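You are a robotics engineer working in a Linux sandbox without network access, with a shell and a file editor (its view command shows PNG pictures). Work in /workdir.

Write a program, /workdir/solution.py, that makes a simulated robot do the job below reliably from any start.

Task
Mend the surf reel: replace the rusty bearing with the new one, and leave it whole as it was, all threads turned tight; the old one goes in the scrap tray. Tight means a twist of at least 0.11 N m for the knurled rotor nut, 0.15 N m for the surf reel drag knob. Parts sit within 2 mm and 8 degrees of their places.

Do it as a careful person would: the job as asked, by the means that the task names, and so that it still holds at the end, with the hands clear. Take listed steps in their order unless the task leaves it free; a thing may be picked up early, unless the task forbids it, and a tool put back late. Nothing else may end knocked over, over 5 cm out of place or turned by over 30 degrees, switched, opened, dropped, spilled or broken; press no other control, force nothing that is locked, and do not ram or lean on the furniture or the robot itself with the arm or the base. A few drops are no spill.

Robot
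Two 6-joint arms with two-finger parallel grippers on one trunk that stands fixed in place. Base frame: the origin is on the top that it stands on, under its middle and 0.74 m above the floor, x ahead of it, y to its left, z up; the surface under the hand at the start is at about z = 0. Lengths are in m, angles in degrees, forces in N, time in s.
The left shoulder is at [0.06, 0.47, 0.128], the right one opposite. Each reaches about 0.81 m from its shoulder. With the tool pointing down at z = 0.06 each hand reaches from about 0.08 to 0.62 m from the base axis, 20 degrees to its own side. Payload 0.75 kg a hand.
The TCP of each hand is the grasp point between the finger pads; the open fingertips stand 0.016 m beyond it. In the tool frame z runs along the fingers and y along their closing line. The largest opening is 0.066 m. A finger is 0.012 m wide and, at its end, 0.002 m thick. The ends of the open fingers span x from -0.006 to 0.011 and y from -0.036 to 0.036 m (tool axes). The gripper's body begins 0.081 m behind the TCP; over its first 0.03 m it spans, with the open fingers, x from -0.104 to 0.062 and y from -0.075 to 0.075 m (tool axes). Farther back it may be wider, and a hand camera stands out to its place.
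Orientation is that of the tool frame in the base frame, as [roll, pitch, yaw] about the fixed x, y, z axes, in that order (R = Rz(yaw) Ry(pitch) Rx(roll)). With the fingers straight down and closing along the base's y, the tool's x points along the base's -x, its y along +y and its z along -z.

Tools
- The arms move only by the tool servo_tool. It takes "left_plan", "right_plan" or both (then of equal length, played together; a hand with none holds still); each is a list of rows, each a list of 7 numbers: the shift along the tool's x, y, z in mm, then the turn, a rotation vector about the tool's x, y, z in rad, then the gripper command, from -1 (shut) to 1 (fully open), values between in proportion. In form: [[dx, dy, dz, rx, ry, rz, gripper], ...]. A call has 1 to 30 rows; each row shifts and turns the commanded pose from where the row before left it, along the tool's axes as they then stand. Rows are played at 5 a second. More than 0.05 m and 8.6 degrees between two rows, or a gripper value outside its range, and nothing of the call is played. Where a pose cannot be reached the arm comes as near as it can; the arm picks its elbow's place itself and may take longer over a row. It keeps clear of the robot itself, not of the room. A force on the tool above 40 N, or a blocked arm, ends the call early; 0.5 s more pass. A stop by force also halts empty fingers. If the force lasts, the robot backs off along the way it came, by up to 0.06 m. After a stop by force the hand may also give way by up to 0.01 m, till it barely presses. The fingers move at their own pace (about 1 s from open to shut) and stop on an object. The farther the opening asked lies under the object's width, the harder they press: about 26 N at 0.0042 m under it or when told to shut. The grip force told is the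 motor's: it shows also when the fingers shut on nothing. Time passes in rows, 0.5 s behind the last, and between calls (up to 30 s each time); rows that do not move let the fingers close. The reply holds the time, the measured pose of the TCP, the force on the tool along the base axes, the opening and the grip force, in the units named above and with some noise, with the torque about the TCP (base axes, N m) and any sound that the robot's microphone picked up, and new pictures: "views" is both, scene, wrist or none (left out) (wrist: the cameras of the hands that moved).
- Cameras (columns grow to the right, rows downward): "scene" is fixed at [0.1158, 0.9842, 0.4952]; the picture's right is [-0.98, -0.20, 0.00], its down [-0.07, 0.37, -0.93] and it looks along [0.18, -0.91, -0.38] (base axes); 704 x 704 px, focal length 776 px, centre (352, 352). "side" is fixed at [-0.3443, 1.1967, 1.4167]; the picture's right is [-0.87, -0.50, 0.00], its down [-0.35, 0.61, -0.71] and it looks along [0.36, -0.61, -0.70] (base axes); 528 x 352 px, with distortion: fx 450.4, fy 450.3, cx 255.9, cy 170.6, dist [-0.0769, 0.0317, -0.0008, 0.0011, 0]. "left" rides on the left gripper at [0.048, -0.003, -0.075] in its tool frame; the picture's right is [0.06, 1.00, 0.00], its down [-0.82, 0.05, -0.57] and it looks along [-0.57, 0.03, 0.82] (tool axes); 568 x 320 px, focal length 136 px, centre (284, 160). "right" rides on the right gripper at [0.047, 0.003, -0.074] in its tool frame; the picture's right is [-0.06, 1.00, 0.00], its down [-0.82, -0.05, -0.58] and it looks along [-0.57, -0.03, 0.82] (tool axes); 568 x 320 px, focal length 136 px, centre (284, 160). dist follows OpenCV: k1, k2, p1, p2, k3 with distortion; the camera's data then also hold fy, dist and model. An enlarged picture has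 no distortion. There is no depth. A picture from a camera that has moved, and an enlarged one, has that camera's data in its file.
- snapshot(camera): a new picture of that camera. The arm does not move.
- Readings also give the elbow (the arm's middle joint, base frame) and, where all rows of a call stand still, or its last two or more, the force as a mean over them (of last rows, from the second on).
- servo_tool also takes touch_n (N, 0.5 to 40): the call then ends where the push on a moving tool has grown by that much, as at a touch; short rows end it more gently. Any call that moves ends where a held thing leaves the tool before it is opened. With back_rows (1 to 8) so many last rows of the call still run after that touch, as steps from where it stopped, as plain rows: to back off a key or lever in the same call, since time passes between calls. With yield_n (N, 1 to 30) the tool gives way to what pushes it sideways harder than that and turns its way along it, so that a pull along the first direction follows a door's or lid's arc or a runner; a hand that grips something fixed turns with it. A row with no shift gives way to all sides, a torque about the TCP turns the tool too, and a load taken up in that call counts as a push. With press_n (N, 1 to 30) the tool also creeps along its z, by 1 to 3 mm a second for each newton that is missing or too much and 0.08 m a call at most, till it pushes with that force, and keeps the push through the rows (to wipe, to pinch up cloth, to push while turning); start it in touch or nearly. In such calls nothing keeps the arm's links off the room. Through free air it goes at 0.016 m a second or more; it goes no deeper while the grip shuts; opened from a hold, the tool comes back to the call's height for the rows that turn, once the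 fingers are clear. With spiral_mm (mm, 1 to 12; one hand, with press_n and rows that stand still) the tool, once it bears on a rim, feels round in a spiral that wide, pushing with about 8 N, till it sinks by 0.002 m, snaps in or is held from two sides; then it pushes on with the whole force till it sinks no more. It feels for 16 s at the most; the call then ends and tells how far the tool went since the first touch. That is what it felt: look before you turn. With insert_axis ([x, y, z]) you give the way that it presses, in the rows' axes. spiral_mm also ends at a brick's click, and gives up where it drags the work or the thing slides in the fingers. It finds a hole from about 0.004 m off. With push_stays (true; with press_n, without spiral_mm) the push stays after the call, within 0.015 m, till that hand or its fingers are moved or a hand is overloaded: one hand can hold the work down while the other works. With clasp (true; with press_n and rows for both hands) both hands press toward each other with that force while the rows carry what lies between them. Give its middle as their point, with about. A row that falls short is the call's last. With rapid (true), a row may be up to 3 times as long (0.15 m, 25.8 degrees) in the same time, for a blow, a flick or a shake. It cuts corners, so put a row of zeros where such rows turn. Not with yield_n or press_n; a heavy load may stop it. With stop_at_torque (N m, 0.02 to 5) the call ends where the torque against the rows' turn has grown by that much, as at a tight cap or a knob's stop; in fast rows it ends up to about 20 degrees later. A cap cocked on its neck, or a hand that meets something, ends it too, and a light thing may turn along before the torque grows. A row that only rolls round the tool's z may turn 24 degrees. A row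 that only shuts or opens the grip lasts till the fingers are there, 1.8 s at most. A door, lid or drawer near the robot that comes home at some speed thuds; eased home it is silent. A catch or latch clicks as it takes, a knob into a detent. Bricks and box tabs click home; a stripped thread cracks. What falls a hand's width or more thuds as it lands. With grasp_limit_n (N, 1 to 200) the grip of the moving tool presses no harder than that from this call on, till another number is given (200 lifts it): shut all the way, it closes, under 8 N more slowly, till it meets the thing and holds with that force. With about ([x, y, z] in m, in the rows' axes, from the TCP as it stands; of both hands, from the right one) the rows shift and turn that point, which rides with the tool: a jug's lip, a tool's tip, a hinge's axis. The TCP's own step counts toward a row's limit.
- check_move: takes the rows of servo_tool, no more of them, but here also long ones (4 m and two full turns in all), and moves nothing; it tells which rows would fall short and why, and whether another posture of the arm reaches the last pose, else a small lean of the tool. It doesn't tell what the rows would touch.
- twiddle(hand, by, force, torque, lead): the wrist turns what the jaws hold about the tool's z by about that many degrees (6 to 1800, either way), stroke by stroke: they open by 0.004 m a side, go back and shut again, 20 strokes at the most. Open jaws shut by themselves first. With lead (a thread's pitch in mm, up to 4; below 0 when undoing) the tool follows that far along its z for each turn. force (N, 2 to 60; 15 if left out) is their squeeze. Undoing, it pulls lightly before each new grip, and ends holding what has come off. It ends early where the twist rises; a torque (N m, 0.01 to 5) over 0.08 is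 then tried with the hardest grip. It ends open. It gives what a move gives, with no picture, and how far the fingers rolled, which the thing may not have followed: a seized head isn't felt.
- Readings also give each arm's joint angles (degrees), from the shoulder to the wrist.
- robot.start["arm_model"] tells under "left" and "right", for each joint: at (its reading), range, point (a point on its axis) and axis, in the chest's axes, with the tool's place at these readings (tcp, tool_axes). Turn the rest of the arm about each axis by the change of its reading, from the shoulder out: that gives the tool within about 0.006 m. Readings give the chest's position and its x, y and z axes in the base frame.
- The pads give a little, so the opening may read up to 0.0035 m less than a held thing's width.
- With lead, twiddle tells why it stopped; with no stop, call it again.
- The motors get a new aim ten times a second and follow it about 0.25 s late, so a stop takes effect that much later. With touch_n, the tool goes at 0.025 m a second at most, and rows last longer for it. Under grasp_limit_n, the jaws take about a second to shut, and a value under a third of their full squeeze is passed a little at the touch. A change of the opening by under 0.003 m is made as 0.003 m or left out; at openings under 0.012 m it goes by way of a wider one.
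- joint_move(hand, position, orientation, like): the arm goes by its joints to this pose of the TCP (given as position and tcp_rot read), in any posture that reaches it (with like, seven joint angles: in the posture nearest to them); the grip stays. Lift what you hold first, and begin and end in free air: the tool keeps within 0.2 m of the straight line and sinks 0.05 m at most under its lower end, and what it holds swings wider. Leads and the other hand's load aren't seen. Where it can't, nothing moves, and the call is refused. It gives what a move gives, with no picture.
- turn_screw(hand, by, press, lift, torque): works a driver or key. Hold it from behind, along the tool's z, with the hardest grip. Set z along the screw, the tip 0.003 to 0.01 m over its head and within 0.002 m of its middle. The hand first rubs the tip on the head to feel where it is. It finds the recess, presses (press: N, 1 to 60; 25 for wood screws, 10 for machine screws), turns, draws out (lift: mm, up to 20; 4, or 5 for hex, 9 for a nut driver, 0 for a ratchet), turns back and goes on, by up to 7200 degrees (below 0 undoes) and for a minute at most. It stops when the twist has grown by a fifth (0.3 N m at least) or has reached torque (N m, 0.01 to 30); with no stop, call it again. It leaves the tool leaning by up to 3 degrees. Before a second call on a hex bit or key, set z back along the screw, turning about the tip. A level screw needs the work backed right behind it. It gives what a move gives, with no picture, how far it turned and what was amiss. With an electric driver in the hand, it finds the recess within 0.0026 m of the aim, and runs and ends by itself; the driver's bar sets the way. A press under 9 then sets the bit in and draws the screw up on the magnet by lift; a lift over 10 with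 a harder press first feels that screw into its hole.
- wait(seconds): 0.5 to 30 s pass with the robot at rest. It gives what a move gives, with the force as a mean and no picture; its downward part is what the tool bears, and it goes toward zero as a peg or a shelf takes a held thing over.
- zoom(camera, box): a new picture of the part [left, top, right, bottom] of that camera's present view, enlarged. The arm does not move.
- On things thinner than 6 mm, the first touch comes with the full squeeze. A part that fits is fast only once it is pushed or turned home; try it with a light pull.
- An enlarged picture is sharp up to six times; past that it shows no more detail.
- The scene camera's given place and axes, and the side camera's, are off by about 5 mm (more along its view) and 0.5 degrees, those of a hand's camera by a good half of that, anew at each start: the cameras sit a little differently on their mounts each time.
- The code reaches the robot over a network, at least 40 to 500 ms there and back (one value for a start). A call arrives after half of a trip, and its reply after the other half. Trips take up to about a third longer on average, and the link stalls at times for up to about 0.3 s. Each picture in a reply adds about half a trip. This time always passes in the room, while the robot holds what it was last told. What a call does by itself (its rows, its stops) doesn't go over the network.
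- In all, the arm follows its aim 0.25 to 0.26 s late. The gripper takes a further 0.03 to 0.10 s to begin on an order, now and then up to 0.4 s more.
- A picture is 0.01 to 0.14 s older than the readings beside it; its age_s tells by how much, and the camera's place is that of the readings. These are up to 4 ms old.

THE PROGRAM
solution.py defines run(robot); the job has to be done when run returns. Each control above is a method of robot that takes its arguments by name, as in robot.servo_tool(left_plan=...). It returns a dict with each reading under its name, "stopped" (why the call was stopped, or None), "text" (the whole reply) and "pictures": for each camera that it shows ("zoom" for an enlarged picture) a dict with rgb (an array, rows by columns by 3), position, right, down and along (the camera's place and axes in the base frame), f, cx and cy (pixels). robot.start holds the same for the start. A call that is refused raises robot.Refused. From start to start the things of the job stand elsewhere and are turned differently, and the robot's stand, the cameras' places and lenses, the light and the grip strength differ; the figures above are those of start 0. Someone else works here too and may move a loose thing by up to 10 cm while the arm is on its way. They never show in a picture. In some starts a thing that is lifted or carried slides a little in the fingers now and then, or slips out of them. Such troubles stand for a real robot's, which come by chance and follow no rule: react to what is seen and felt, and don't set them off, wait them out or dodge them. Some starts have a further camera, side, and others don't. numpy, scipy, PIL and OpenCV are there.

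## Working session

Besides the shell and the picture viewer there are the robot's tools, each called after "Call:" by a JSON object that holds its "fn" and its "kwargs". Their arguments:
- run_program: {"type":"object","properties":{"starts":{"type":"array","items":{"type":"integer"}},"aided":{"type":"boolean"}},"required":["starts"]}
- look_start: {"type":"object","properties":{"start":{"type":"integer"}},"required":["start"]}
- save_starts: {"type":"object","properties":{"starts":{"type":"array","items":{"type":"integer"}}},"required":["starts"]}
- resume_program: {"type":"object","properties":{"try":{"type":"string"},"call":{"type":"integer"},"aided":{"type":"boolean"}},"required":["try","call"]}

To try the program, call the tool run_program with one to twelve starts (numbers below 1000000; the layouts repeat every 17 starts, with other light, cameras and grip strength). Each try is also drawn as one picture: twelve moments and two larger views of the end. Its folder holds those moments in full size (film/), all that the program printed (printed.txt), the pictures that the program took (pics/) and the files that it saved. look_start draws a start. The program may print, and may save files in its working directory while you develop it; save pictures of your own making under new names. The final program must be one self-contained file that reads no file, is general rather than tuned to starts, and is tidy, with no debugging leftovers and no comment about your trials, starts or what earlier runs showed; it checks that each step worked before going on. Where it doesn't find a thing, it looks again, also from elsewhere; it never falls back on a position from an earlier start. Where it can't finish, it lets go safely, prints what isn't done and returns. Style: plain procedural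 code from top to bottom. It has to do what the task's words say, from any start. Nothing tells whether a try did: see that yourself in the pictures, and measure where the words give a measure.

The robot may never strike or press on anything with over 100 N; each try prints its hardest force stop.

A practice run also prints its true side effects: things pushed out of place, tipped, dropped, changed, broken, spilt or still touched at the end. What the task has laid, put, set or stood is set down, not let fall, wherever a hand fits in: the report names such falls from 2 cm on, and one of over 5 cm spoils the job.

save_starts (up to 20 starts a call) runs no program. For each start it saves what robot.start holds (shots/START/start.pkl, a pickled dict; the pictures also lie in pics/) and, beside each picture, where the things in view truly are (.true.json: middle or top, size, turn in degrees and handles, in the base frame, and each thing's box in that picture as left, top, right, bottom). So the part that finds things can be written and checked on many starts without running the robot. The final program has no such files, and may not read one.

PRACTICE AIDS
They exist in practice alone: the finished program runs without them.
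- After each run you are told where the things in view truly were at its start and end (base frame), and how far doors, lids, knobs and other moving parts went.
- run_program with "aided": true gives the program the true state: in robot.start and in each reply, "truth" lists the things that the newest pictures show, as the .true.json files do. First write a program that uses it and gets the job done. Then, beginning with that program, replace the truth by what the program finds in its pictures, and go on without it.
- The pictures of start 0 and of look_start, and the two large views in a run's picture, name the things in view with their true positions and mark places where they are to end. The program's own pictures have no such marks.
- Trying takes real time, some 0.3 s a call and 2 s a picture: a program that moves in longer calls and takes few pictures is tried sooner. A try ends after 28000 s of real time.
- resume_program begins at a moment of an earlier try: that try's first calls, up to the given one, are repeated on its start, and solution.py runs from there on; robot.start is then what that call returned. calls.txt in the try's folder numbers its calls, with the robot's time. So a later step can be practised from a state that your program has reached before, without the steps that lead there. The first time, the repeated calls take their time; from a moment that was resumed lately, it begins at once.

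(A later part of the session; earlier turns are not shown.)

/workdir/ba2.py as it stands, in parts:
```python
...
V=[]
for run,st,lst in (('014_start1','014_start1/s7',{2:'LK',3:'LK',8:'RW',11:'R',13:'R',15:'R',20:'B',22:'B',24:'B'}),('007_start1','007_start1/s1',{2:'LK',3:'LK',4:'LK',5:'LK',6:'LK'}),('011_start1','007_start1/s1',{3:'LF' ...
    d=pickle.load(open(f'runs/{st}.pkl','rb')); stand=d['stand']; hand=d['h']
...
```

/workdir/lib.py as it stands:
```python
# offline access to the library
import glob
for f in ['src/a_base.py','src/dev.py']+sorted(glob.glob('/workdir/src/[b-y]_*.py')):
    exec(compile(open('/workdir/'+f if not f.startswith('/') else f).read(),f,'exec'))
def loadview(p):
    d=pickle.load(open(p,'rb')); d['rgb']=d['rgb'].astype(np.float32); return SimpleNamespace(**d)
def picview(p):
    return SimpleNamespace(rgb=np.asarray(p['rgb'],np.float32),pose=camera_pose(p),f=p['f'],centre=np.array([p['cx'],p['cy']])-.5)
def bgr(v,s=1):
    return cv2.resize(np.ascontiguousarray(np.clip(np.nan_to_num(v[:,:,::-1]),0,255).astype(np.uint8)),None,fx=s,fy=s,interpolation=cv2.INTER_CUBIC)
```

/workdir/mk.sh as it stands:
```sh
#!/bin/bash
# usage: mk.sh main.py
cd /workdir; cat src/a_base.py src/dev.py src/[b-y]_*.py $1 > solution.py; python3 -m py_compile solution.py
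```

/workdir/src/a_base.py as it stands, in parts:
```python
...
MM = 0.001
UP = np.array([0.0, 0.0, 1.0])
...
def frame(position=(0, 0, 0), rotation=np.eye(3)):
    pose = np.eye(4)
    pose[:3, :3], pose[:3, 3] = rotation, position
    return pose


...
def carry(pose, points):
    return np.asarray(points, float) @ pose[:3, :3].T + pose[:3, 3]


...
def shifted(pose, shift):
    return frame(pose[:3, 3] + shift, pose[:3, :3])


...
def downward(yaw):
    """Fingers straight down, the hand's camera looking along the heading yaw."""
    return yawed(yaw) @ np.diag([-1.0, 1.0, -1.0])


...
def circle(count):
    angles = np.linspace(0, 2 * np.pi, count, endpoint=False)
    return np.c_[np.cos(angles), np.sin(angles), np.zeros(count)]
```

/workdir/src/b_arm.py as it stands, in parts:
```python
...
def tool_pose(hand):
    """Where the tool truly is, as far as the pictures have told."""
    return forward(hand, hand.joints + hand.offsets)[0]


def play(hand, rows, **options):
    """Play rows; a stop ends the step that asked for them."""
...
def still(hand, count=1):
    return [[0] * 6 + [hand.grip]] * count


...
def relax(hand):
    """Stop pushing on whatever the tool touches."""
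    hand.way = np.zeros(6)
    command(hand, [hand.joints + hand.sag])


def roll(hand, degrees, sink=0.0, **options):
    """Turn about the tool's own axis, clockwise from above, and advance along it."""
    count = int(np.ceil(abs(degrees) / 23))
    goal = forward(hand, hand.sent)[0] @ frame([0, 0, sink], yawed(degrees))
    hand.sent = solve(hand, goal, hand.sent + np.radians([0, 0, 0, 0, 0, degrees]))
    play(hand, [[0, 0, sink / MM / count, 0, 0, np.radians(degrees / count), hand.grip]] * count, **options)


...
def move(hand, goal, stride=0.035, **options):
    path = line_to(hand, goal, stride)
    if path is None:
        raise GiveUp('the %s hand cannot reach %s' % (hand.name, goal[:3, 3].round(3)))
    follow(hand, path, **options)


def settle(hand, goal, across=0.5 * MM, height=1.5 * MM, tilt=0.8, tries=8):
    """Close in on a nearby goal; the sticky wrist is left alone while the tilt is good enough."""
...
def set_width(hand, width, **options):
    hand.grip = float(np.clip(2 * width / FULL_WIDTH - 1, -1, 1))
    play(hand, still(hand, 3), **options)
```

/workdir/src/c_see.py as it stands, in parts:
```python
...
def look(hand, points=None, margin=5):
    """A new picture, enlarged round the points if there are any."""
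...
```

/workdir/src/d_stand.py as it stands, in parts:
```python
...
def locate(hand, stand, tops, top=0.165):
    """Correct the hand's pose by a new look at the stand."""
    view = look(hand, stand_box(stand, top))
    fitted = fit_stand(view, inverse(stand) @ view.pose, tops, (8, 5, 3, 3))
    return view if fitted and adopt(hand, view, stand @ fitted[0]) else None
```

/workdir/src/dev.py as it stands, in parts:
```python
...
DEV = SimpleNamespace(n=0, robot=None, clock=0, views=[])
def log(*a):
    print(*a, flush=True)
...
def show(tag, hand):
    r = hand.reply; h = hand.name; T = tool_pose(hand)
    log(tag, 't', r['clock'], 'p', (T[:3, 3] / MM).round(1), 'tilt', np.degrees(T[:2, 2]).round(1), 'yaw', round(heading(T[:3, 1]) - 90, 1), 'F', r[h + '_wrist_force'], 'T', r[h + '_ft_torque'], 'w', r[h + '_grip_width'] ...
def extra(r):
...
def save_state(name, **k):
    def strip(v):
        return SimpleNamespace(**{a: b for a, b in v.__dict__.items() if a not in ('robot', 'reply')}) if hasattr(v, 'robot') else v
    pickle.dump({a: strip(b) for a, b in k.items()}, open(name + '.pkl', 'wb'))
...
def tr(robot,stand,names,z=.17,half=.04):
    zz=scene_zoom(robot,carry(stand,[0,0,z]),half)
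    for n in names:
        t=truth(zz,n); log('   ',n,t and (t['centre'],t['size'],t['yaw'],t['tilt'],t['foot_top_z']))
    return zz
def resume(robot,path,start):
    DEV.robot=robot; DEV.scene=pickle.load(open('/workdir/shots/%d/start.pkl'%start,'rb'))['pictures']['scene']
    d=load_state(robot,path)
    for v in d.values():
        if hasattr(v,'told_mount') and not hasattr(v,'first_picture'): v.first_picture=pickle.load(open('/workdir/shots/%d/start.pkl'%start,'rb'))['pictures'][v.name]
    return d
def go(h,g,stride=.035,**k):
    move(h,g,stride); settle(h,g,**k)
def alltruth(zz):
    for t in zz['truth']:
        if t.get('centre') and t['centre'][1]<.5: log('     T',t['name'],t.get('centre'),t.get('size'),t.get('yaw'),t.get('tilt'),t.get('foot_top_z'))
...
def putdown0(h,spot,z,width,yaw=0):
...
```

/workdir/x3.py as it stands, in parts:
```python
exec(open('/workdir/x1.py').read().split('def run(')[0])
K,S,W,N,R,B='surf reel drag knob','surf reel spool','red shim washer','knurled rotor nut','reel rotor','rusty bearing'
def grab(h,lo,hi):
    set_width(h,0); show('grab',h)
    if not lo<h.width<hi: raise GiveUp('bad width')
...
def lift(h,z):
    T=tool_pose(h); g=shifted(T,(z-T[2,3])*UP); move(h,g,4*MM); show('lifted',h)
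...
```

```bash
cd /workdir && ls runs && ls runs/014_start1 runs/014_start1/views | head -80 && tail -60 runs/014_start1/printed.txt | cut -c1-220
```

```text
002_start1
003_start1
004_start4
005_start6
006_start0
006_start11
006_start4
006_start5
006_start7
006_start9
007_start1
008_start1
009_start1
010_start1
011_start1
012_start1
013_start1
014_start1
015_start0
runs/014_start1:
calls.txt
film
film.png
fits
pics
printed.txt
s7.pkl
solution.py
views

runs/014_start1/views:
001.pkl
002.pkl
003.pkl
004.pkl
005.pkl
006.pkl
007.pkl
008.pkl
009.pkl
010.pkl
011.pkl
012.pkl
013.pkl
014.pkl
015.pkl
016.pkl
017.pkl
018.pkl
019.pkl
020.pkl
021.pkl
022.pkl
023.pkl
024.pkl
025.pkl
grab t 279.0 p [ 291.2 -182.2  143.7] tilt [-0.4 -0.6] yaw -88.3 F [-1.8, -1.5, 1.2] T [-0.02, 0.0, 0.04] w 0.0239 32.7  []
grab t 287.1 p [ 291.  -181.8  144.1] tilt [-0.4 -0.5] yaw -88.5 F [-0.7, -0.7, 2.5] T [-0.03, 0.07, 0.02] w 0.0239 33.1  []
grab t 295.1 p [ 291.  -182.3  144.9] tilt [-0.5 -0.6] yaw -88.5 F [-2.5, -2.4, 0.3] T [0.06, -0.02, 0.03] w 0.0239 33.0  []
grab t 303.2 p [ 291.  -182.4  145.7] tilt [-0.5 -0.7] yaw -88.4 F [-2.8, -1.6, -0.6] T [0.06, -0.05, -0.02] w 0.0239 32.8  []
grab t 311.5 p [ 291.  -182.2  146.2] tilt [-0.6 -0.7] yaw -88.6 F [-1.9, -0.7, 0.0] T [0.03, -0.03, 0.02] w 0.0239 32.9  []
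grab t 319.7 p [ 291.  -181.3  146.7] tilt [-0.5 -0.6] yaw -88.6 F [-1.8, -1.2, 1.3] T [0.02, -0.02, 0.03] w 0.0237 33.1  []
grab t 327.9 p [ 291.2 -181.8  147.6] tilt [-0.6 -0.7] yaw -88.5 F [-1.9, -1.6, 3.4] T [-0.08, 0.13, 0.02] w 0.0237 33.0  []
grab t 336.1 p [ 291.2 -182.1  148.3] tilt [-0.6 -0.8] yaw -88.4 F [-2.9, -2.5, -0.8] T [0.05, 0.01, 0.0] w 0.0237 33.1  []
grab t 344.4 p [ 291.3 -182.3  149.3] tilt [-0.7 -0.6] yaw -88.5 F [0.1, 0.3, 0.5] T [0.05, -0.03, 0.01] w 0.0237 32.9  []
    knurled rotor nut ([0.29, -0.18, 0.137], [0.025, 0.025, 0.01], -119.0, 1, [0.132, 0.142])
    reel rotor ([0.275, -0.18, 0.114], [0.094, 0.079, 0.064], -90.0, 0, [0.082, 0.146])
tug t 349.4 p [ 291.4 -181.9  160. ] tilt [-0.3 -0.3] yaw -268.8 F [-0.5, 0.8, -2.3] T [0.06, -0.01, 0.0] w 0.0237 32.7  []
OFF after 2520
lifted t 352.7 p [ 292.3 -181.1  201.1] tilt [-0.2 -0.2] yaw -268.9 F [0.5, -0.7, -1.2] T [0.05, -0.03, 0.0] w 0.0237 33.2  []
settled 0 [-0.5 -0.7  3.8] [-0.7 -0.2 -0.3]
settled 4 [0.5 0.1 1.3] [0.2 0.  0.2]
down t 366.2 p [ 380.2 -529.3   26.3] tilt [-0.   0.1] yaw 0.4 F [-0.3, -1.1, 1.0] T [0.01, 0.04, 0.02] w 0.0237 33.0  []
down t 367.9 p [ 380.  -530.2   22.9] tilt [-0.1 -0.1] yaw 0.2 F [1.0, 0.4, 1.0] T [0.03, 0.07, 0.02] w 0.0237 33.1  []
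down t 369.4 p [ 379.5 -529.2   19. ] tilt [-0.1  0.2] yaw -0.4 F [0.3, -0.4, 0.4] T [-0.04, 0.0, 0.02] w 0.0237 33.0  []
down t 370.8 p [ 379.1 -530.5   17.3] tilt [-0.2  0. ] yaw 0.1 F [-0.8, 0.6, 2.0] T [0.04, 0.0, -0.03] w 0.0237 33.7  []
down t 372.3 p [ 380.3 -530.8   17.2] tilt [ 0.2 -0.1] yaw 0.1 F [-1.1, 0.8, 10.3] T [0.12, 0.13, 0.01] w 0.0237 33.4  []
settled 1 [ 0.2  0.5 -1.3] [-0.1 -0.1 -0.1]
settled 3 [-0.3 -0.2 -0. ] [-0.4  0.2 -0.1]
stand fit 13 47 60 0 [0.2 0.3 0.1] [ 0.    0.15 -0.01]
settled 1 [-0.2 -0.2 -1.1] [ 0.4 -0.1  0.1]
stand fit 15 33 47 0 [-0.  -1.2  0.5] [0.06 0.02 0.06]
    reel rotor ([0.275, -0.18, 0.114], [0.094, 0.079, 0.064], -90.0, 0, [0.082, 0.146])
settled 3 [ 0.  -0.2  1.3] [-0.2  0.1  0.3]
settled 1 [ 0.1 -0.1 -0. ] [ 0.2 -0.2 -0.3]
at rotor t 406.9 p [ 292.1 -179.3  125. ] tilt [-0.1 -0.2] yaw -268.2 F [-1.3, -1.5, 0.8] T [-0.05, 0.05, 0.0] w 0.0538 0.0  []
grab t 408.5 p [ 291.  -178.1  124.7] tilt [-0.1 -0.2] yaw -267.9 F [-2.0, -0.6, -0.2] T [0.0, 0.01, 0.01] w 0.0468 33.1  []
    reel rotor ([0.276, -0.179, 0.114], [0.094, 0.079, 0.064], -91.0, 0, [0.082, 0.146])
lifted t 411.3 p [ 291.1 -179.1  139.2] tilt [-0.4 -0.2] yaw -267.8 F [0.2, 0.8, -2.5] T [0.03, -0.04, 0.0] w 0.0468 33.4  []
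    reel rotor ([0.276, -0.18, 0.129], [0.094, 0.079, 0.064], -91.0, 0, [0.097, 0.161])
lifted t 414.5 p [ 291.4 -178.8  170.1] tilt [-0.5 -0.2] yaw -267.8 F [0.4, 0.3, -1.9] T [0.04, -0.04, -0.01] w 0.0468 33.0  []
    reel rotor ([0.276, -0.179, 0.16], [0.094, 0.079, 0.064], -91.0, 0, [0.127, 0.192])
lifted t 418.8 p [ 293.1 -178.9  225.7] tilt [-0.2  0. ] yaw -268.3 F [-0.9, 0.5, -1.6] T [0.06, -0.01, -0.03] w 0.0468 32.9  []
    reel rotor ([0.278, -0.179, 0.215], [0.094, 0.079, 0.064], -92.0, 0, [0.183, 0.247])
settled 1 [ 0.7 -0.2 -1.6] [-0.2  0.7  0.4]
settled 5 [-0.2 -0.3  1.1] [-0.1 -0.4  0.2]
down t 434.1 p [ 280.4 -520.    49.4] tilt [ 0.1 -0.2] yaw -269.7 F [-1.4, 0.8, 1.1] T [0.03, 0.06, 0.04] w 0.0468 33.3  []
down t 435.5 p [ 280.1 -519.1   46.3] tilt [0.1 0.1] yaw -269.6 F [0.6, -0.4, 1.2] T [-0.03, 0.08, 0.03] w 0.0468 32.9  []
down t 437.1 p [ 279.9 -520.4   43.7] tilt [-0.1 -0.1] yaw 89.6 F [-0.2, -0.4, 0.8] T [0.04, 0.07, 0.02] w 0.0468 33.2  []
down t 438.5 p [ 280.2 -519.3   42.2] tilt [-0.1  0.3] yaw 90.0 F [1.2, -0.3, 0.3] T [-0.01, 0.04, 0.0] w 0.0468 32.8  []
down t 439.9 p [ 280.4 -519.5   41.4] tilt [0. 0.] yaw -269.9 F [-1.3, 1.4, 10.5] T [0.08, 0.38, -0.07] w 0.0468 33.4  []
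settled 0 [-0.3  1.5  0.5] [0.4 0.3 0.3]
settled 2 [0.2 0.1 1.2] [-0.  -0.1 -0. ]
     T new bearing [0.482, -0.169, 0.005] [0.024, 0.024, 0.009] 61.0 0 [0.0, 0.009]
     T reel rotor [0.266, -0.524, 0.032] [0.094, 0.079, 0.064] -93.0 0 [0.0, 0.064]
     T surf reel spool [0.298, -0.399, 0.024] [0.059, 0.059, 0.048] -173.0 0 [0.0, 0.048]
     T surf reel drag knob [0.377, -0.399, 0.009] [0.039, 0.039, 0.018] -1.0 0 [0.0, 0.018]
     T rusty bearing [0.29, -0.18, 0.086] [0.024, 0.024, 0.009] -90.0 0 [0.081, 0.09]
     T scrap tray [0.29, 0.01, 0.012] [0.11, 0.085, 0.024] -90.0 0 [0.0, 0.024]
     T leaflet [0.541, 0.131, 0.133] [0.42, 0.193, 0.265] -89.0 0 [0.0, 0.265]
settled 7 [ 0.1 -0.4 -1.4] [0.4 0.2 0.1]
stand fit 20 46 68 0 [ 0.1  1.4 -0.9] [-0.12 -0.16 -0.09]
settled 4 [0.1 0.3 1.3] [-0.1 -0.5 -0.1]
stand fit 22 47 74 0 [ 0.5 -0.3  0.5] [0.01 0.24 0.04]
settled 1 [-0.  -0.5 -0.9] [-0.1  0.5 -0.1]
stand fit 24 45 65 0 [-0.7 -0.6  0.3] [ 0.08 -0.1   0.09]
```

View /workdir/runs/014_start1/film.png

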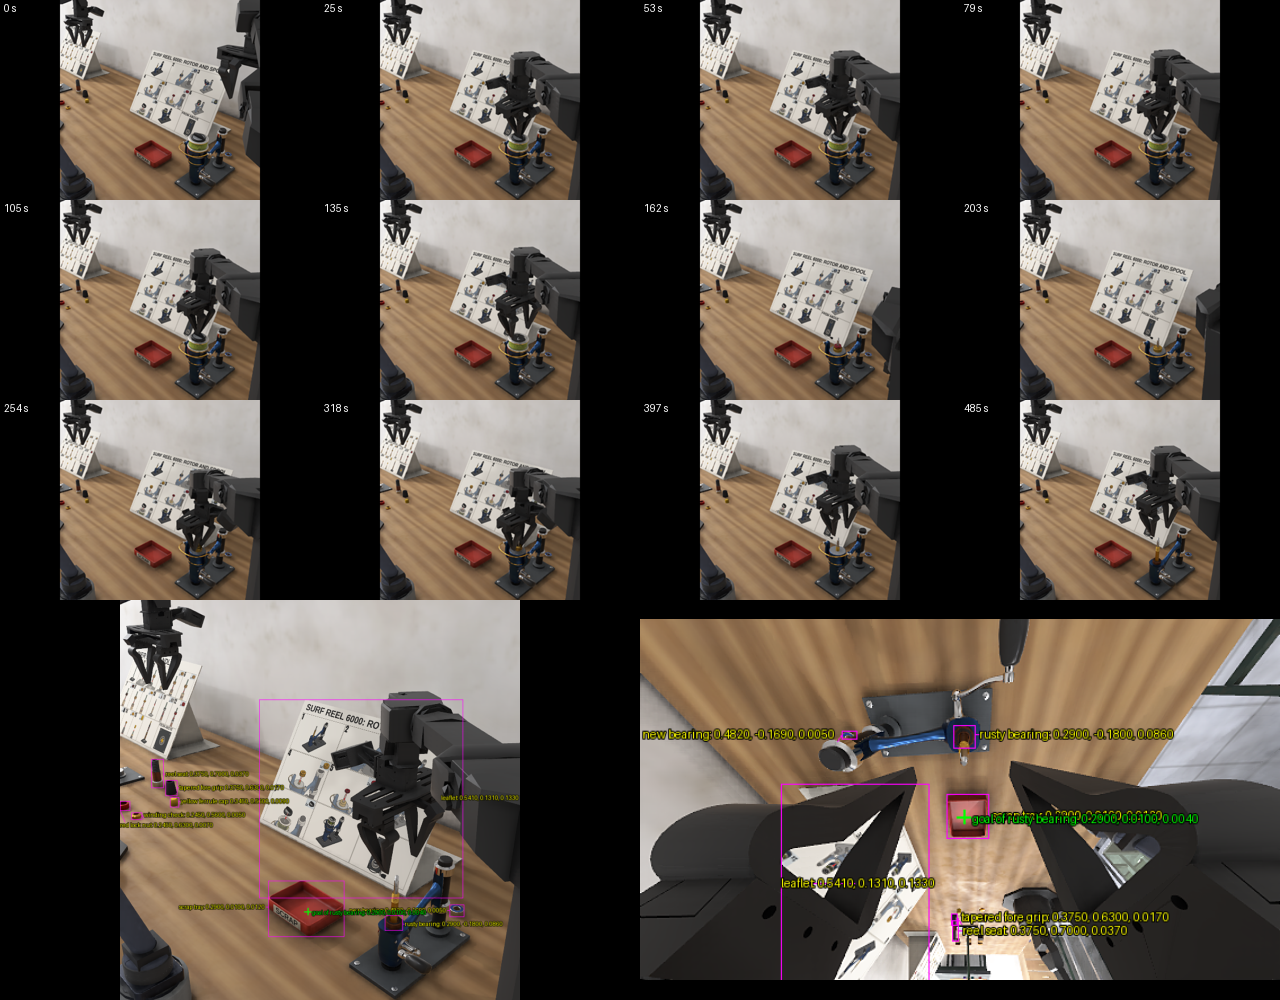

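```bash
cd /workdir && cat > x5.py <<'EOF'
exec(open('/workdir/x3.py').read().split('def run(')[0])
import time
def fetch(h,spot,z,open_w,lo,hi,yaw,r,top):
    set_width(h,open_w)
    spot=np.array([*spot,0])
    for zz in (.245,z+.07,z+.03):
        go(h,frame(spot+[0,0,zz],downward(yaw)),across=1*MM,height=3*MM); v=look(h,spot+top*UP+(r+.01)*circle(8)); log('view',v.n,'hover',zz)
    go(h,frame(spot+[0,0,z],downward(yaw)),.006,height=.8*MM); show('at part',h)
    grab(h,lo,hi); move(h,shifted(tool_pose(h),.02*UP),.005); move(h,frame(spot+[0,0,.245],downward(yaw)))
    v=look(h,carry(tool_pose(h),[0,0,z-top]+(r+.004)*circle(8))); log('view',v.n,'in hand')
def down(h,at,zs,name,stand):
    for z in zs:
        move(h,at(z),.004,rest=2); show('down %s'%z,h)
        if tool_pose(h)[2,3]>z*MM+3*MM:
            log('BLOCKED'); tr(h.robot,stand,[name],z=.14,half=.05); return False
        if z==zs[0]: settle(h,at(z))
    tr(h.robot,stand,[name],z=.13,half=.06); return True
def screw(h,stand,name,stroke,pitch,open_w,lo,hi,seat,limit):
    for k in range(20):
        if tool_pose(h)[2,3]<0: break
        try:
            roll(h,stroke,pitch*stroke/360,stop_at_torque=.08); show('stroke %d'%k,h)
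        except Setback as e:
            show('STOP %d'%k,h); tr(h.robot,stand,[name,R,S],z=.14,half=.05)
            for j in range(25):
                if h.joints[5]>np.radians(165):
                    set_width(h,open_w); roll(h,-150); grab(h,lo,hi)
                roll(h,8); play(h,still(h,2)); show('  step j6 %.1f'%np.degrees(h.joints[5]),h)
                if abs(h.reply[h.name+'_ft_torque'][2])>limit:
                    tr(h.robot,stand,[name,R,S],z=.14,half=.05); set_width(h,open_w); show('released',h); return
        set_width(h,open_w); tr(h.robot,stand,[name,R,S],z=.14,half=.05); roll(h,-stroke); grab(h,lo,hi)
def run(robot):
    t0=time.time()
    d=resume(robot,'014_start1/s7',1); h,stand=d['h'],d['stand']; DEV.n=100
    z=tr(robot,stand,[B,R]); alltruth(tr(robot,stand,[],z=.0,half=.3))
    at=lambda p,yaw,x=0: stand@frame(np.array(p)*MM,downward(yaw))@frame([-x*MM,0,0])
    h.sent=h.joints+h.sag
    set_width(h,.034); go(h,at((0,0,200),90)); locate(h,stand,[])
    go(h,at((0,0,135),90,3),.01); v=look(h,carry(stand,.09*UP+.02*circle(8))); log('view',v.n)
    go(h,at((0,0,99),90,3),.005,height=.7*MM); show('at bearing',h)
    grab(h,.021,.026)
    for z in (103,108,115,130): move(h,at((0,0,z),90,3),.003,rest=2); show('up',h)
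    tr(robot,stand,[B],z=.11,half=.04)
    move(h,at((0,0,200),90,3),.006); v=look(h,carry(tool_pose(h),[0,0,.009]+.016*circle(8))); log('view',v.n,'in hand')
    putdown0(h,np.array([.20,-.30,0]),.018,.036,0)
    fetch(h,(.20,-.30),.018,.036,.021,.026,0,.012,.009)
    go(h,at((0,0,200),90,3)); locate(h,stand,[]); 
    down(h,lambda z:at((0,0,z),90,3),[192,180,160,150,130,105,100,98,96],B,stand)
    set_width(h,.034); move(h,at((0,0,245),90,3),.01); tr(robot,stand,[B],z=.11,half=.04); log('real',time.time()-t0)
    fetch(h,(.28,-.52),.042,.056,.04,.05,90,.04,.042)
    go(h,at((0,0,225),90,2)); locate(h,stand,[])
    down(h,lambda z:at((0,0,z),90,2),[218,205,190,175,168,150,130,126,124,122],R,stand)
    set_width(h,.054); move(h,at((0,0,245),90,2),.01); tr(robot,stand,[R],z=.11,half=.06)
    fetch(h,(.38,-.53),.019,.036,.021,.026,0,.0125,.01)
    go(h,at((0,0,200),90)); locate(h,stand,[])
    down(h,lambda z:at((0,0,z),90),[193,182,162,157,154,152,150],N,stand)
    save_state('s8',h=h,stand=stand)
    screw(h,stand,N,180,1.25*MM,.033,.021,.026,.144,.22)
    lift(h,.245); log('real',time.time()-t0)
    fetch(h,(.38,-.47),.0165,.032,.016,.021,0,.0095,.004)
    go(h,at((0,0,200),90,3)); locate(h,stand,[])
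    down(h,lambda z:at((0,0,z),90,3),[190,182,175,160,155,153,151],W,stand)
    set_width(h,.03); move(h,at((0,0,245),90,3),.01); tr(robot,stand,[W],z=.14,half=.03)
    fetch(h,(.30,-.40),.054,.066,.054,.06,0,.03,.047)
    go(h,at((0,0,230),90,1)); locate(h,stand,[])
    down(h,lambda z:at((0,0,z),90,1),[226,205,196,190,175,172,170,168],S,stand)
    set_width(h,.066); move(h,at((0,0,245),90,1),.01); tr(robot,stand,[S],z=.14,half=.05)
    fetch(h,(.38,-.40),.0275,.03,.004,.009,0,.02,.008)
    go(h,at((0,0,205),90)); locate(h,stand,[])
    down(h,lambda z:at((0,0,z),90),[200,196,193,191,189],K,stand)
    save_state('s9',h=h,stand=stand)
    screw(h,stand,K,180,1*MM,.048,.004,.009,.187,.26)
    lift(h,.245); alltruth(tr(robot,stand,[],z=.12,half=.1)); log('real',time.time()-t0)
EOF
./mk.sh x5.py; tail -3 runs/014_start1/calls.txt
```

```text
271 484.4 s servo_tool
272 484.7 s zoom
273 485.1 s zoom
```

Call:
{"fn": "resume_program", "kwargs": {"try": "014_start1", "call": 273, "aided": true}}

```text
start 1: the program crashed; ended at 485 s after 0 calls; force stops 0; side effects: none; picture: runs/016_start1/film.png
truly, at the start (base frame, m): new bearing middle [0.482, -0.169, 0.005], turned 61.0 degrees; reel rotor middle [0.275, -0.18, 0.114], turned -90.0 degrees; surf reel spool middle [0.29, -0.18, 0.141], turned -90.0 degrees; surf reel drag knob middle [0.29, -0.18, 0.169], turned -90.0 degrees; scrap top [0.29, 0.01, 0.004], turned -90.0 degrees; yellow ferrule cap middle [0.345, 0.56, 0.009], turned 90.0 degrees; winding check middle [0.245, 0.56, 0.005], turned -90.0 degrees; tapered fore grip middle [0.375, 0.63, 0.017], turned -90.0 degrees; red lock nut middle [0.245, 0.63, 0.007], turned 90.0 degrees; reel seat middle [0.375, 0.7, 0.037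], turned -90.0 degrees; scrap tray middle [0.29, 0.01, 0.012], turned -90.0 degrees
truly, at the end (base frame, m): new bearing middle [0.482, -0.169, 0.005], turned 61.0 degrees; reel rotor middle [0.266, -0.524, 0.032], turned -93.0 degrees; surf reel spool middle [0.298, -0.399, 0.024], turned -173.0 degrees; surf reel drag knob middle [0.377, -0.399, 0.009], turned -1.0 degrees; rusty bearing middle [0.29, -0.18, 0.086], turned -90.0 degrees; scrap top [0.29, 0.01, 0.004], turned -90.0 degrees; scrap tray middle [0.29, 0.01, 0.012], turned -90.0 degrees; yellow ferrule cap middle [0.345, 0.56, 0.009], turned 90.0 degrees; winding check middle [0.245, 0.56, 0.005], turned -90.0 degrees; tapered fore grip middle [0.375, 0.63, 0.017], turned -90.0 degrees; red lock nut middle [0.245, 0.63, 0.007], turned 90.0 degrees; reel seat middle [0.375, 0.7, 0.037], turned -90.0 degrees; leaflet middle [0.541, 0.131, 0.133], turned -89.0 degrees
Traceback (most recent call last):
  File "solution.py", line 576, in <module>
    exec(open('/workdir/x3.py').read().split('def run(')[0])
    ~~~~^^^^^^^^^^^^^^^^^^^^^^^^^^^^^^^^^^^^^^^^^^^^^^^^^^^^
  File "<string>", line 1
    exec(open('/workdir/x1.py').read().split('
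                                             ^
SyntaxError: unterminated string literal (detected at line 1)
```

```bash
cd /workdir && python3 - <<'EOF'
s=open('x5.py').read().split('\n',1)[1]
x1=open('x1.py').read().split('def run(')[0]
x3=open('x3.py').read().split('\n',1)[1].split('def run(')[0]
open('x5.py','w').write(x1+x3+s)
EOF
./mk.sh x5.py
```

```text
(no output)
```

Call:
{"fn": "resume_program", "kwargs": {"try": "014_start1", "call": 273, "aided": true}}

```text
start 1: the program crashed; ended at 516 s after 23 calls; force stops 0; side effects: none; picture: runs/017_start1/film.png
truly, at the start (base frame, m): new bearing middle [0.482, -0.169, 0.005], turned 61.0 degrees; reel rotor middle [0.275, -0.18, 0.114], turned -90.0 degrees; surf reel spool middle [0.29, -0.18, 0.141], turned -90.0 degrees; surf reel drag knob middle [0.29, -0.18, 0.169], turned -90.0 degrees; scrap top [0.29, 0.01, 0.004], turned -90.0 degrees; yellow ferrule cap middle [0.345, 0.56, 0.009], turned 90.0 degrees; winding check middle [0.245, 0.56, 0.005], turned -90.0 degrees; tapered fore grip middle [0.375, 0.63, 0.017], turned -90.0 degrees; red lock nut middle [0.245, 0.63, 0.007], turned 90.0 degrees; reel seat middle [0.375, 0.7, 0.037], turned -90.0 degrees; scrap tray middle [0.29, 0.01, 0.012], turned -90.0 degrees
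truly, at the end (base frame, m): new bearing middle [0.482, -0.169, 0.005], turned 61.0 degrees; reel rotor middle [0.266, -0.524, 0.032], turned -93.0 degrees; surf reel spool middle [0.298, -0.399, 0.024], turned -173.0 degrees; knurled rotor nut middle [0.379, -0.532, 0.005], turned 150.0 degrees; surf reel drag knob middle [0.377, -0.399, 0.009], turned -1.0 degrees; rusty bearing middle [0.29, -0.18, 0.088], turned -89.0 degrees; scrap top [0.29, 0.01, 0.004], turned -90.0 degrees; scrap tray middle [0.29, 0.01, 0.012], turned -90.0 degrees; yellow ferrule cap middle [0.345, 0.56, 0.009], turned 90.0 degrees; winding check middle [0.245, 0.56, 0.005], turned -90.0 degrees; tapered fore grip middle [0.375, 0.63, 0.017], turned -90.0 degrees; red lock nut middle [0.245, 0.63, 0.007], turned 90.0 degrees; reel seat middle [0.375, 0.7, 0.037], turned -90.0 degrees; leaflet middle [0.541, 0.131, 0.133], turned -89.0 degrees
24, 0.009] 61.0 0 [0.0, 0.009]
     T reel rotor [0.266, -0.524, 0.032] [0.094, 0.079, 0.064] -93.0 0 [0.0, 0.064]
     T surf reel spool [0.298, -0.399, 0.024] [0.059, 0.059, 0.048] -173.0 0 [0.0, 0.048]
     T knurled rotor nut [0.379, -0.532, 0.005] [0.025, 0.025, 0.01] 150.0 0 [0.0, 0.01]
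     T surf reel drag knob [0.377, -0.399, 0.009] [0.039, 0.039, 0.018] -1.0 0 [0.0, 0.018]
     T rusty bearing [0.29, -0.18, 0.086] [0.024, 0.024, 0.009] -90.0 0 [0.081, 0.09]
     T scrap tray [0.29, 0.01, 0.012] [0.11, 0.085, 0.024] -90.0 0 [0.0, 0.024]
     T leaflet [0.541, 0.131, 0.133] [0.42, 0.193, 0.265] -89.0 0 [0.0, 0.265]
settled 2 [ 0.5 -0.1 -1. ] [-0.2 -0.3 -0. ]
stand fit 101 46 93 0 [-1.   0.2 -0.6] [-0.06 -0.46 -0.1 ]
settled 1 [-0.3  0.1  0.3] [-0.1  0.2 -0. ]
view 102
NOT settled [ 1.6 -1.1 -0.8] [ 0.1 -0.   0.1]
at bearing t 508.7 p [ 290.6 -177.3   99.8] tilt [-0.  -0.1] yaw -268.6 F [1.6, 2.2, -0.3] T [-0.09, 0.06, 0.01] w 0.0338 0.1  []
grab t 510.4 p [ 290.2 -177.1  100.2] tilt [-0.  0.] yaw -268.6 F [2.3, 3.8, 0.1] T [-0.02, 0.04, -0.01] w 0.0224 32.6  []
up t 512.0 p [ 289.9 -177.8  101.1] tilt [-0.1 -0.1] yaw -268.3 F [-0.3, 2.1, -6.5] T [0.1, -0.07, -0.01] w 0.0224 33.4  []
up t 513.9 p [ 290.1 -178.1  104.2] tilt [-0.5 -0.5] yaw -267.8 F [0.6, 3.6, -15.5] T [0.17, -0.08, 0.02] w 0.0224 33.1  []
stopped stopped in row 6 (right hand): the held thing left the tool; the commanded pose is now the measured one []
Traceback (most recent call last):
  File "solution.py", line 646, in run
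    for z in (103,108,115,130): move(h,at((0,0,z),90,3),.003,rest=2); show('up',h)
                                ~~~~^^^^^^^^^^^^^^^^^^^^^^^^^^^^^^^^
  File "solution.py", line 297, in move
    follow(hand, path, **options)
    ~~~~~~^^^^^^^^^^^^^^^^^^^^^^^
  File "solution.py", line 246, in follow
    command(hand, aims, rest, **options)
    ~~~~~~~^^^^^^^^^^^^^^^^^^^^^^^^^^^^^
  File "solution.py", line 234, in command
    play(hand, rows + still(hand, rest), **options)
    ~~~~^^^^^^^^^^^^^^^^^^^^^^^^^^^^^^^^^^^^^^^^^^^
  File "solution.py", line 220, in play
    raise Setback(hand.reply['stopped'] or 'the arm fell short')
<run_path>.Setback: stopped in row 6 (right hand): the held thing left the tool; the commanded pose is now the measured one
```

```bash
cd /workdir && ls runs/017_start1/pics runs/017_start1/film runs/017_start1/views; cat runs/017_start1/calls.txt | tail -25; python3 - <<'EOF'
exec(open('lib.py').read())
v=loadview('runs/017_start1/views/102.pkl'); cv2.imwrite('v/a.png',bgr(v.rgb,1.5))
EOF
```

```text
runs/017_start1/film:
00_485s.png
01_485s.png
02_485s.png
03_510s.png
04_510s.png
05_510s.png
06_510s.png
07_510s.png
08_510s.png
09_516s.png
10_516s.png
11_516s.png

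runs/017_start1/pics:
317_zoom.json
317_zoom.png
318_zoom.json
318_zoom.png
319_zoom.json
319_zoom.png
324_zoom.json
324_zoom.png
327_zoom.json
327_zoom.png

runs/017_start1/views:
101.pkl
102.pkl
272 484.7 s zoom
273 485.1 s zoom
274 485.6 s zoom
275 486.0 s zoom
276 488.0 s servo_tool
277 489.2 s servo_tool
278 490.4 s servo_tool
279 491.6 s servo_tool
280 492.0 s zoom
281 494.6 s servo_tool
282 495.8 s servo_tool
283 496.1 s zoom
284 498.9 s servo_tool
285 500.1 s servo_tool
286 501.3 s servo_tool
287 502.6 s servo_tool
288 503.8 s servo_tool
289 504.9 s servo_tool
290 506.2 s servo_tool
291 507.5 s servo_tool
292 508.7 s servo_tool
293 510.4 s servo_tool
294 512.0 s servo_tool
295 513.9 s servo_tool
296 516.0 s servo_tool
```

View /workdir/runs/017_start1/film.png

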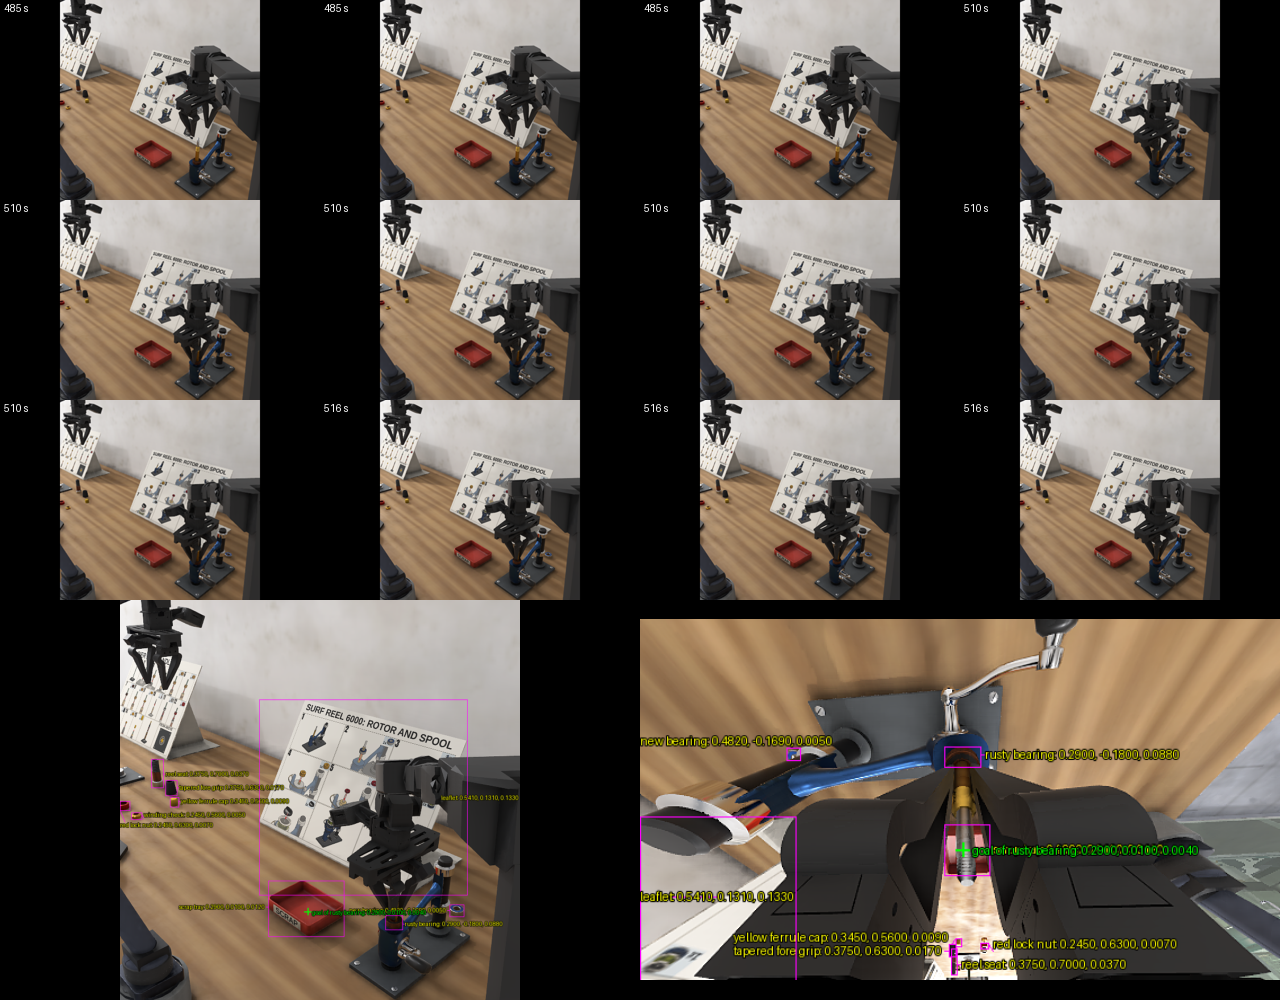

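View /workdir/v/a.png

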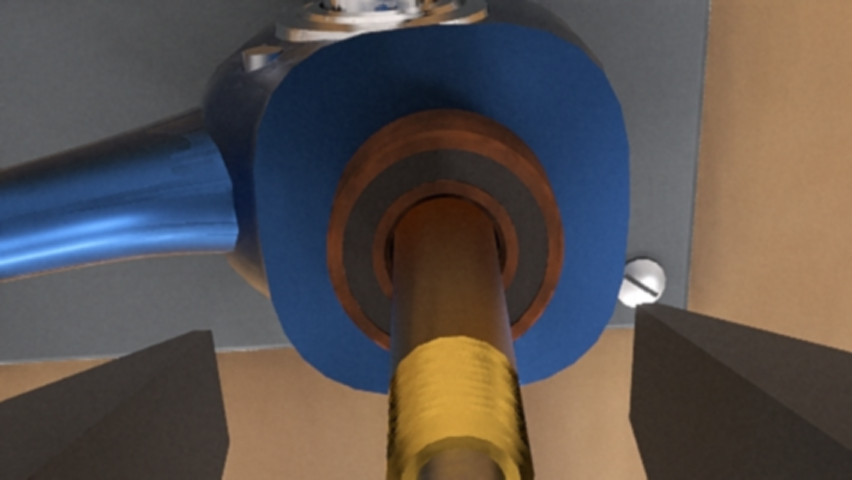

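```bash
cd /workdir && python3 - <<'EOF'
s=open('x5.py').read()
head=s.split('def run(')[0]
open('xh.py','w').write(head)
open('x6.py','w').write(head+'''
def run(robot):
    d=resume(robot,'014_start1/s7',1); h,stand=d['h'],d['stand']; DEV.n=100
    at=lambda p,yaw,x=0: stand@frame(np.array(p)*MM,downward(yaw))@frame([-x*MM,0,0])
    set_width(h,.034); go(h,at((0,0,200),90)); locate(h,stand,[])
    go(h,at((0,0,110),90,3),.01); show('110',h)
    for z in (104,101,99,97.5,96,94.5):
        move(h,at((0,0,z),90,3),.003,rest=2); show('down',h)
        if h.reply['right_wrist_force'][2]>5: break
    relax(h); show('relaxed',h)
    grab(h,.021,.026); look(h,carry(stand,.09*UP+.02*circle(8)))
    for k in range(14):
        try: play(h,[[0,0,-1.5,0,0,0,-1]]+still(h,2))
        except Setback as e: log(e); break
        show('up',h); tr(robot,stand,[B],z=.09,half=.02)
    look(h,carry(stand,.09*UP+.02*circle(8)))
''')
EOF
./mk.sh x6.py
```

```text
(no output)
```

Call:
{"fn": "resume_program", "kwargs": {"try": "014_start1", "call": 273, "aided": true}}

```text
start 1: the program ran to its end; ended at 534 s after 44 calls; force stops 0; side effects: sr worn is still touched; picture: runs/018_start1/film.png
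truly, at the start (base frame, m): new bearing middle [0.482, -0.169, 0.005], turned 61.0 degrees; reel rotor middle [0.275, -0.18, 0.114], turned -90.0 degrees; surf reel spool middle [0.29, -0.18, 0.141], turned -90.0 degrees; surf reel drag knob middle [0.29, -0.18, 0.169], turned -90.0 degrees; scrap top [0.29, 0.01, 0.004], turned -90.0 degrees; yellow ferrule cap middle [0.345, 0.56, 0.009], turned 90.0 degrees; winding check middle [0.245, 0.56, 0.005], turned -90.0 degrees; tapered fore grip middle [0.375, 0.63, 0.017], turned -90.0 degrees; red lock nut middle [0.245, 0.63, 0.007], turned 90.0 degrees; reel seat middle [0.375, 0.7, 0.037], turned -90.0 degrees; scrap tray middle [0.29, 0.01, 0.012], turned -90.0 degrees
truly, at the end (base frame, m): new bearing middle [0.482, -0.169, 0.005], turned 61.0 degrees; reel rotor middle [0.266, -0.524, 0.032], turned -93.0 degrees; surf reel spool middle [0.298, -0.399, 0.024], turned -173.0 degrees; knurled rotor nut middle [0.379, -0.532, 0.005], turned 150.0 degrees; surf reel drag knob middle [0.377, -0.399, 0.009], turned -1.0 degrees; rusty bearing middle [0.29, -0.18, 0.088], turned -90.0 degrees; scrap top [0.29, 0.01, 0.004], turned -90.0 degrees; scrap tray middle [0.29, 0.01, 0.012], turned -90.0 degrees; yellow ferrule cap middle [0.345, 0.56, 0.009], turned 90.0 degrees; winding check middle [0.245, 0.56, 0.005], turned -90.0 degrees; tapered fore grip middle [0.375, 0.63, 0.017], turned -90.0 degrees; red lock nut middle [0.245, 0.63, 0.007], turned 90.0 degrees; reel seat middle [0.375, 0.7, 0.037], turned -90.0 degrees; leaflet middle [0.541, 0.131, 0.133], turned -89.0 degrees
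.5 F [2.7, 3.9, -7.8] T [0.15, -0.05, 0.0] w 0.0226 33.1  []
    rusty bearing ([0.29, -0.18, 0.086], [0.024, 0.024, 0.009], -91.0, 0, [0.082, 0.091])
up t 513.6 p [ 290.7 -178.2   98.4] tilt [-0.3 -0.1] yaw -268.5 F [2.2, 3.6, -8.0] T [0.16, -0.06, 0.01] w 0.0226 33.3  []
    rusty bearing ([0.29, -0.18, 0.086], [0.024, 0.024, 0.009], -91.0, 0, [0.082, 0.091])
up t 515.5 p [ 290.7 -178.4   98.9] tilt [-0.4 -0.2] yaw -268.5 F [3.5, 3.8, -12.7] T [0.22, -0.1, 0.05] w 0.0226 33.0  []
    rusty bearing ([0.29, -0.18, 0.087], [0.024, 0.024, 0.009], -91.0, 0, [0.082, 0.091])
up t 517.5 p [ 290.3 -178.8   99.6] tilt [-0.4 -0.3] yaw -268.4 F [4.2, 4.9, -13.9] T [0.19, -0.1, 0.01] w 0.0226 32.5  []
    rusty bearing ([0.29, -0.18, 0.087], [0.024, 0.024, 0.009], -91.0, 0, [0.082, 0.091])
up t 519.6 p [ 290.3 -178.8   99.9] tilt [-0.5 -0.4] yaw -268.4 F [4.1, 5.5, -13.2] T [0.2, -0.13, -0.01] w 0.0226 32.8  []
    rusty bearing ([0.29, -0.18, 0.087], [0.024, 0.024, 0.009], -91.0, 0, [0.082, 0.091])
up t 521.5 p [ 290.6 -179.   101.1] tilt [-0.6 -0.6] yaw -268.4 F [3.2, 5.2, -13.5] T [0.19, -0.1, 0.04] w 0.0224 32.9  []
    rusty bearing ([0.29, -0.18, 0.087], [0.024, 0.024, 0.009], -90.0, 1, [0.082, 0.092])
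up t 523.4 p [ 290.6 -179.3  101.6] tilt [-0.6 -0.6] yaw -268.4 F [3.6, 4.7, -15.2] T [0.17, -0.13, 0.01] w 0.0224 33.5  []
    rusty bearing ([0.29, -0.18, 0.087], [0.024, 0.024, 0.009], -90.0, 1, [0.082, 0.092])
up t 525.3 p [ 290.6 -179.5  102.8] tilt [-0.7 -0.7] yaw -268.4 F [2.6, 4.4, -15.2] T [0.17, -0.08, 0.0] w 0.0224 32.7  []
    rusty bearing ([0.29, -0.18, 0.087], [0.024, 0.024, 0.009], -90.0, 1, [0.082, 0.092])
up t 527.2 p [ 290.6 -179.6  103.8] tilt [-0.8 -0.8] yaw -268.4 F [3.1, 4.0, -16.0] T [0.17, -0.12, 0.03] w 0.0224 33.2  []
    rusty bearing ([0.29, -0.18, 0.087], [0.024, 0.024, 0.009], -90.0, 1, [0.083, 0.092])
up t 529.1 p [ 290.6 -179.8  104.6] tilt [-0.8 -0.9] yaw -268.4 F [2.8, 5.2, -16.2] T [0.17, -0.16, 0.03] w 0.0224 32.8  []
    rusty bearing ([0.29, -0.18, 0.087], [0.024, 0.024, 0.009], -90.0, 1, [0.083, 0.092])
up t 530.9 p [ 290.9 -179.8  105.5] tilt [-0.8 -1. ] yaw -268.4 F [3.3, 3.6, -16.8] T [0.16, -0.11, 0.02] w 0.0224 33.4  []
    rusty bearing ([0.29, -0.18, 0.088], [0.024, 0.024, 0.009], -90.0, 1, [0.083, 0.092])
up t 532.8 p [ 290.6 -179.8  106.5] tilt [-0.9 -1.1] yaw -268.4 F [4.5, 3.2, -16.0] T [0.16, -0.12, 0.03] w 0.0224 32.8  []
    rusty bearing ([0.29, -0.18, 0.088], [0.024, 0.024, 0.009], -90.0, 1, [0.083, 0.093])
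```

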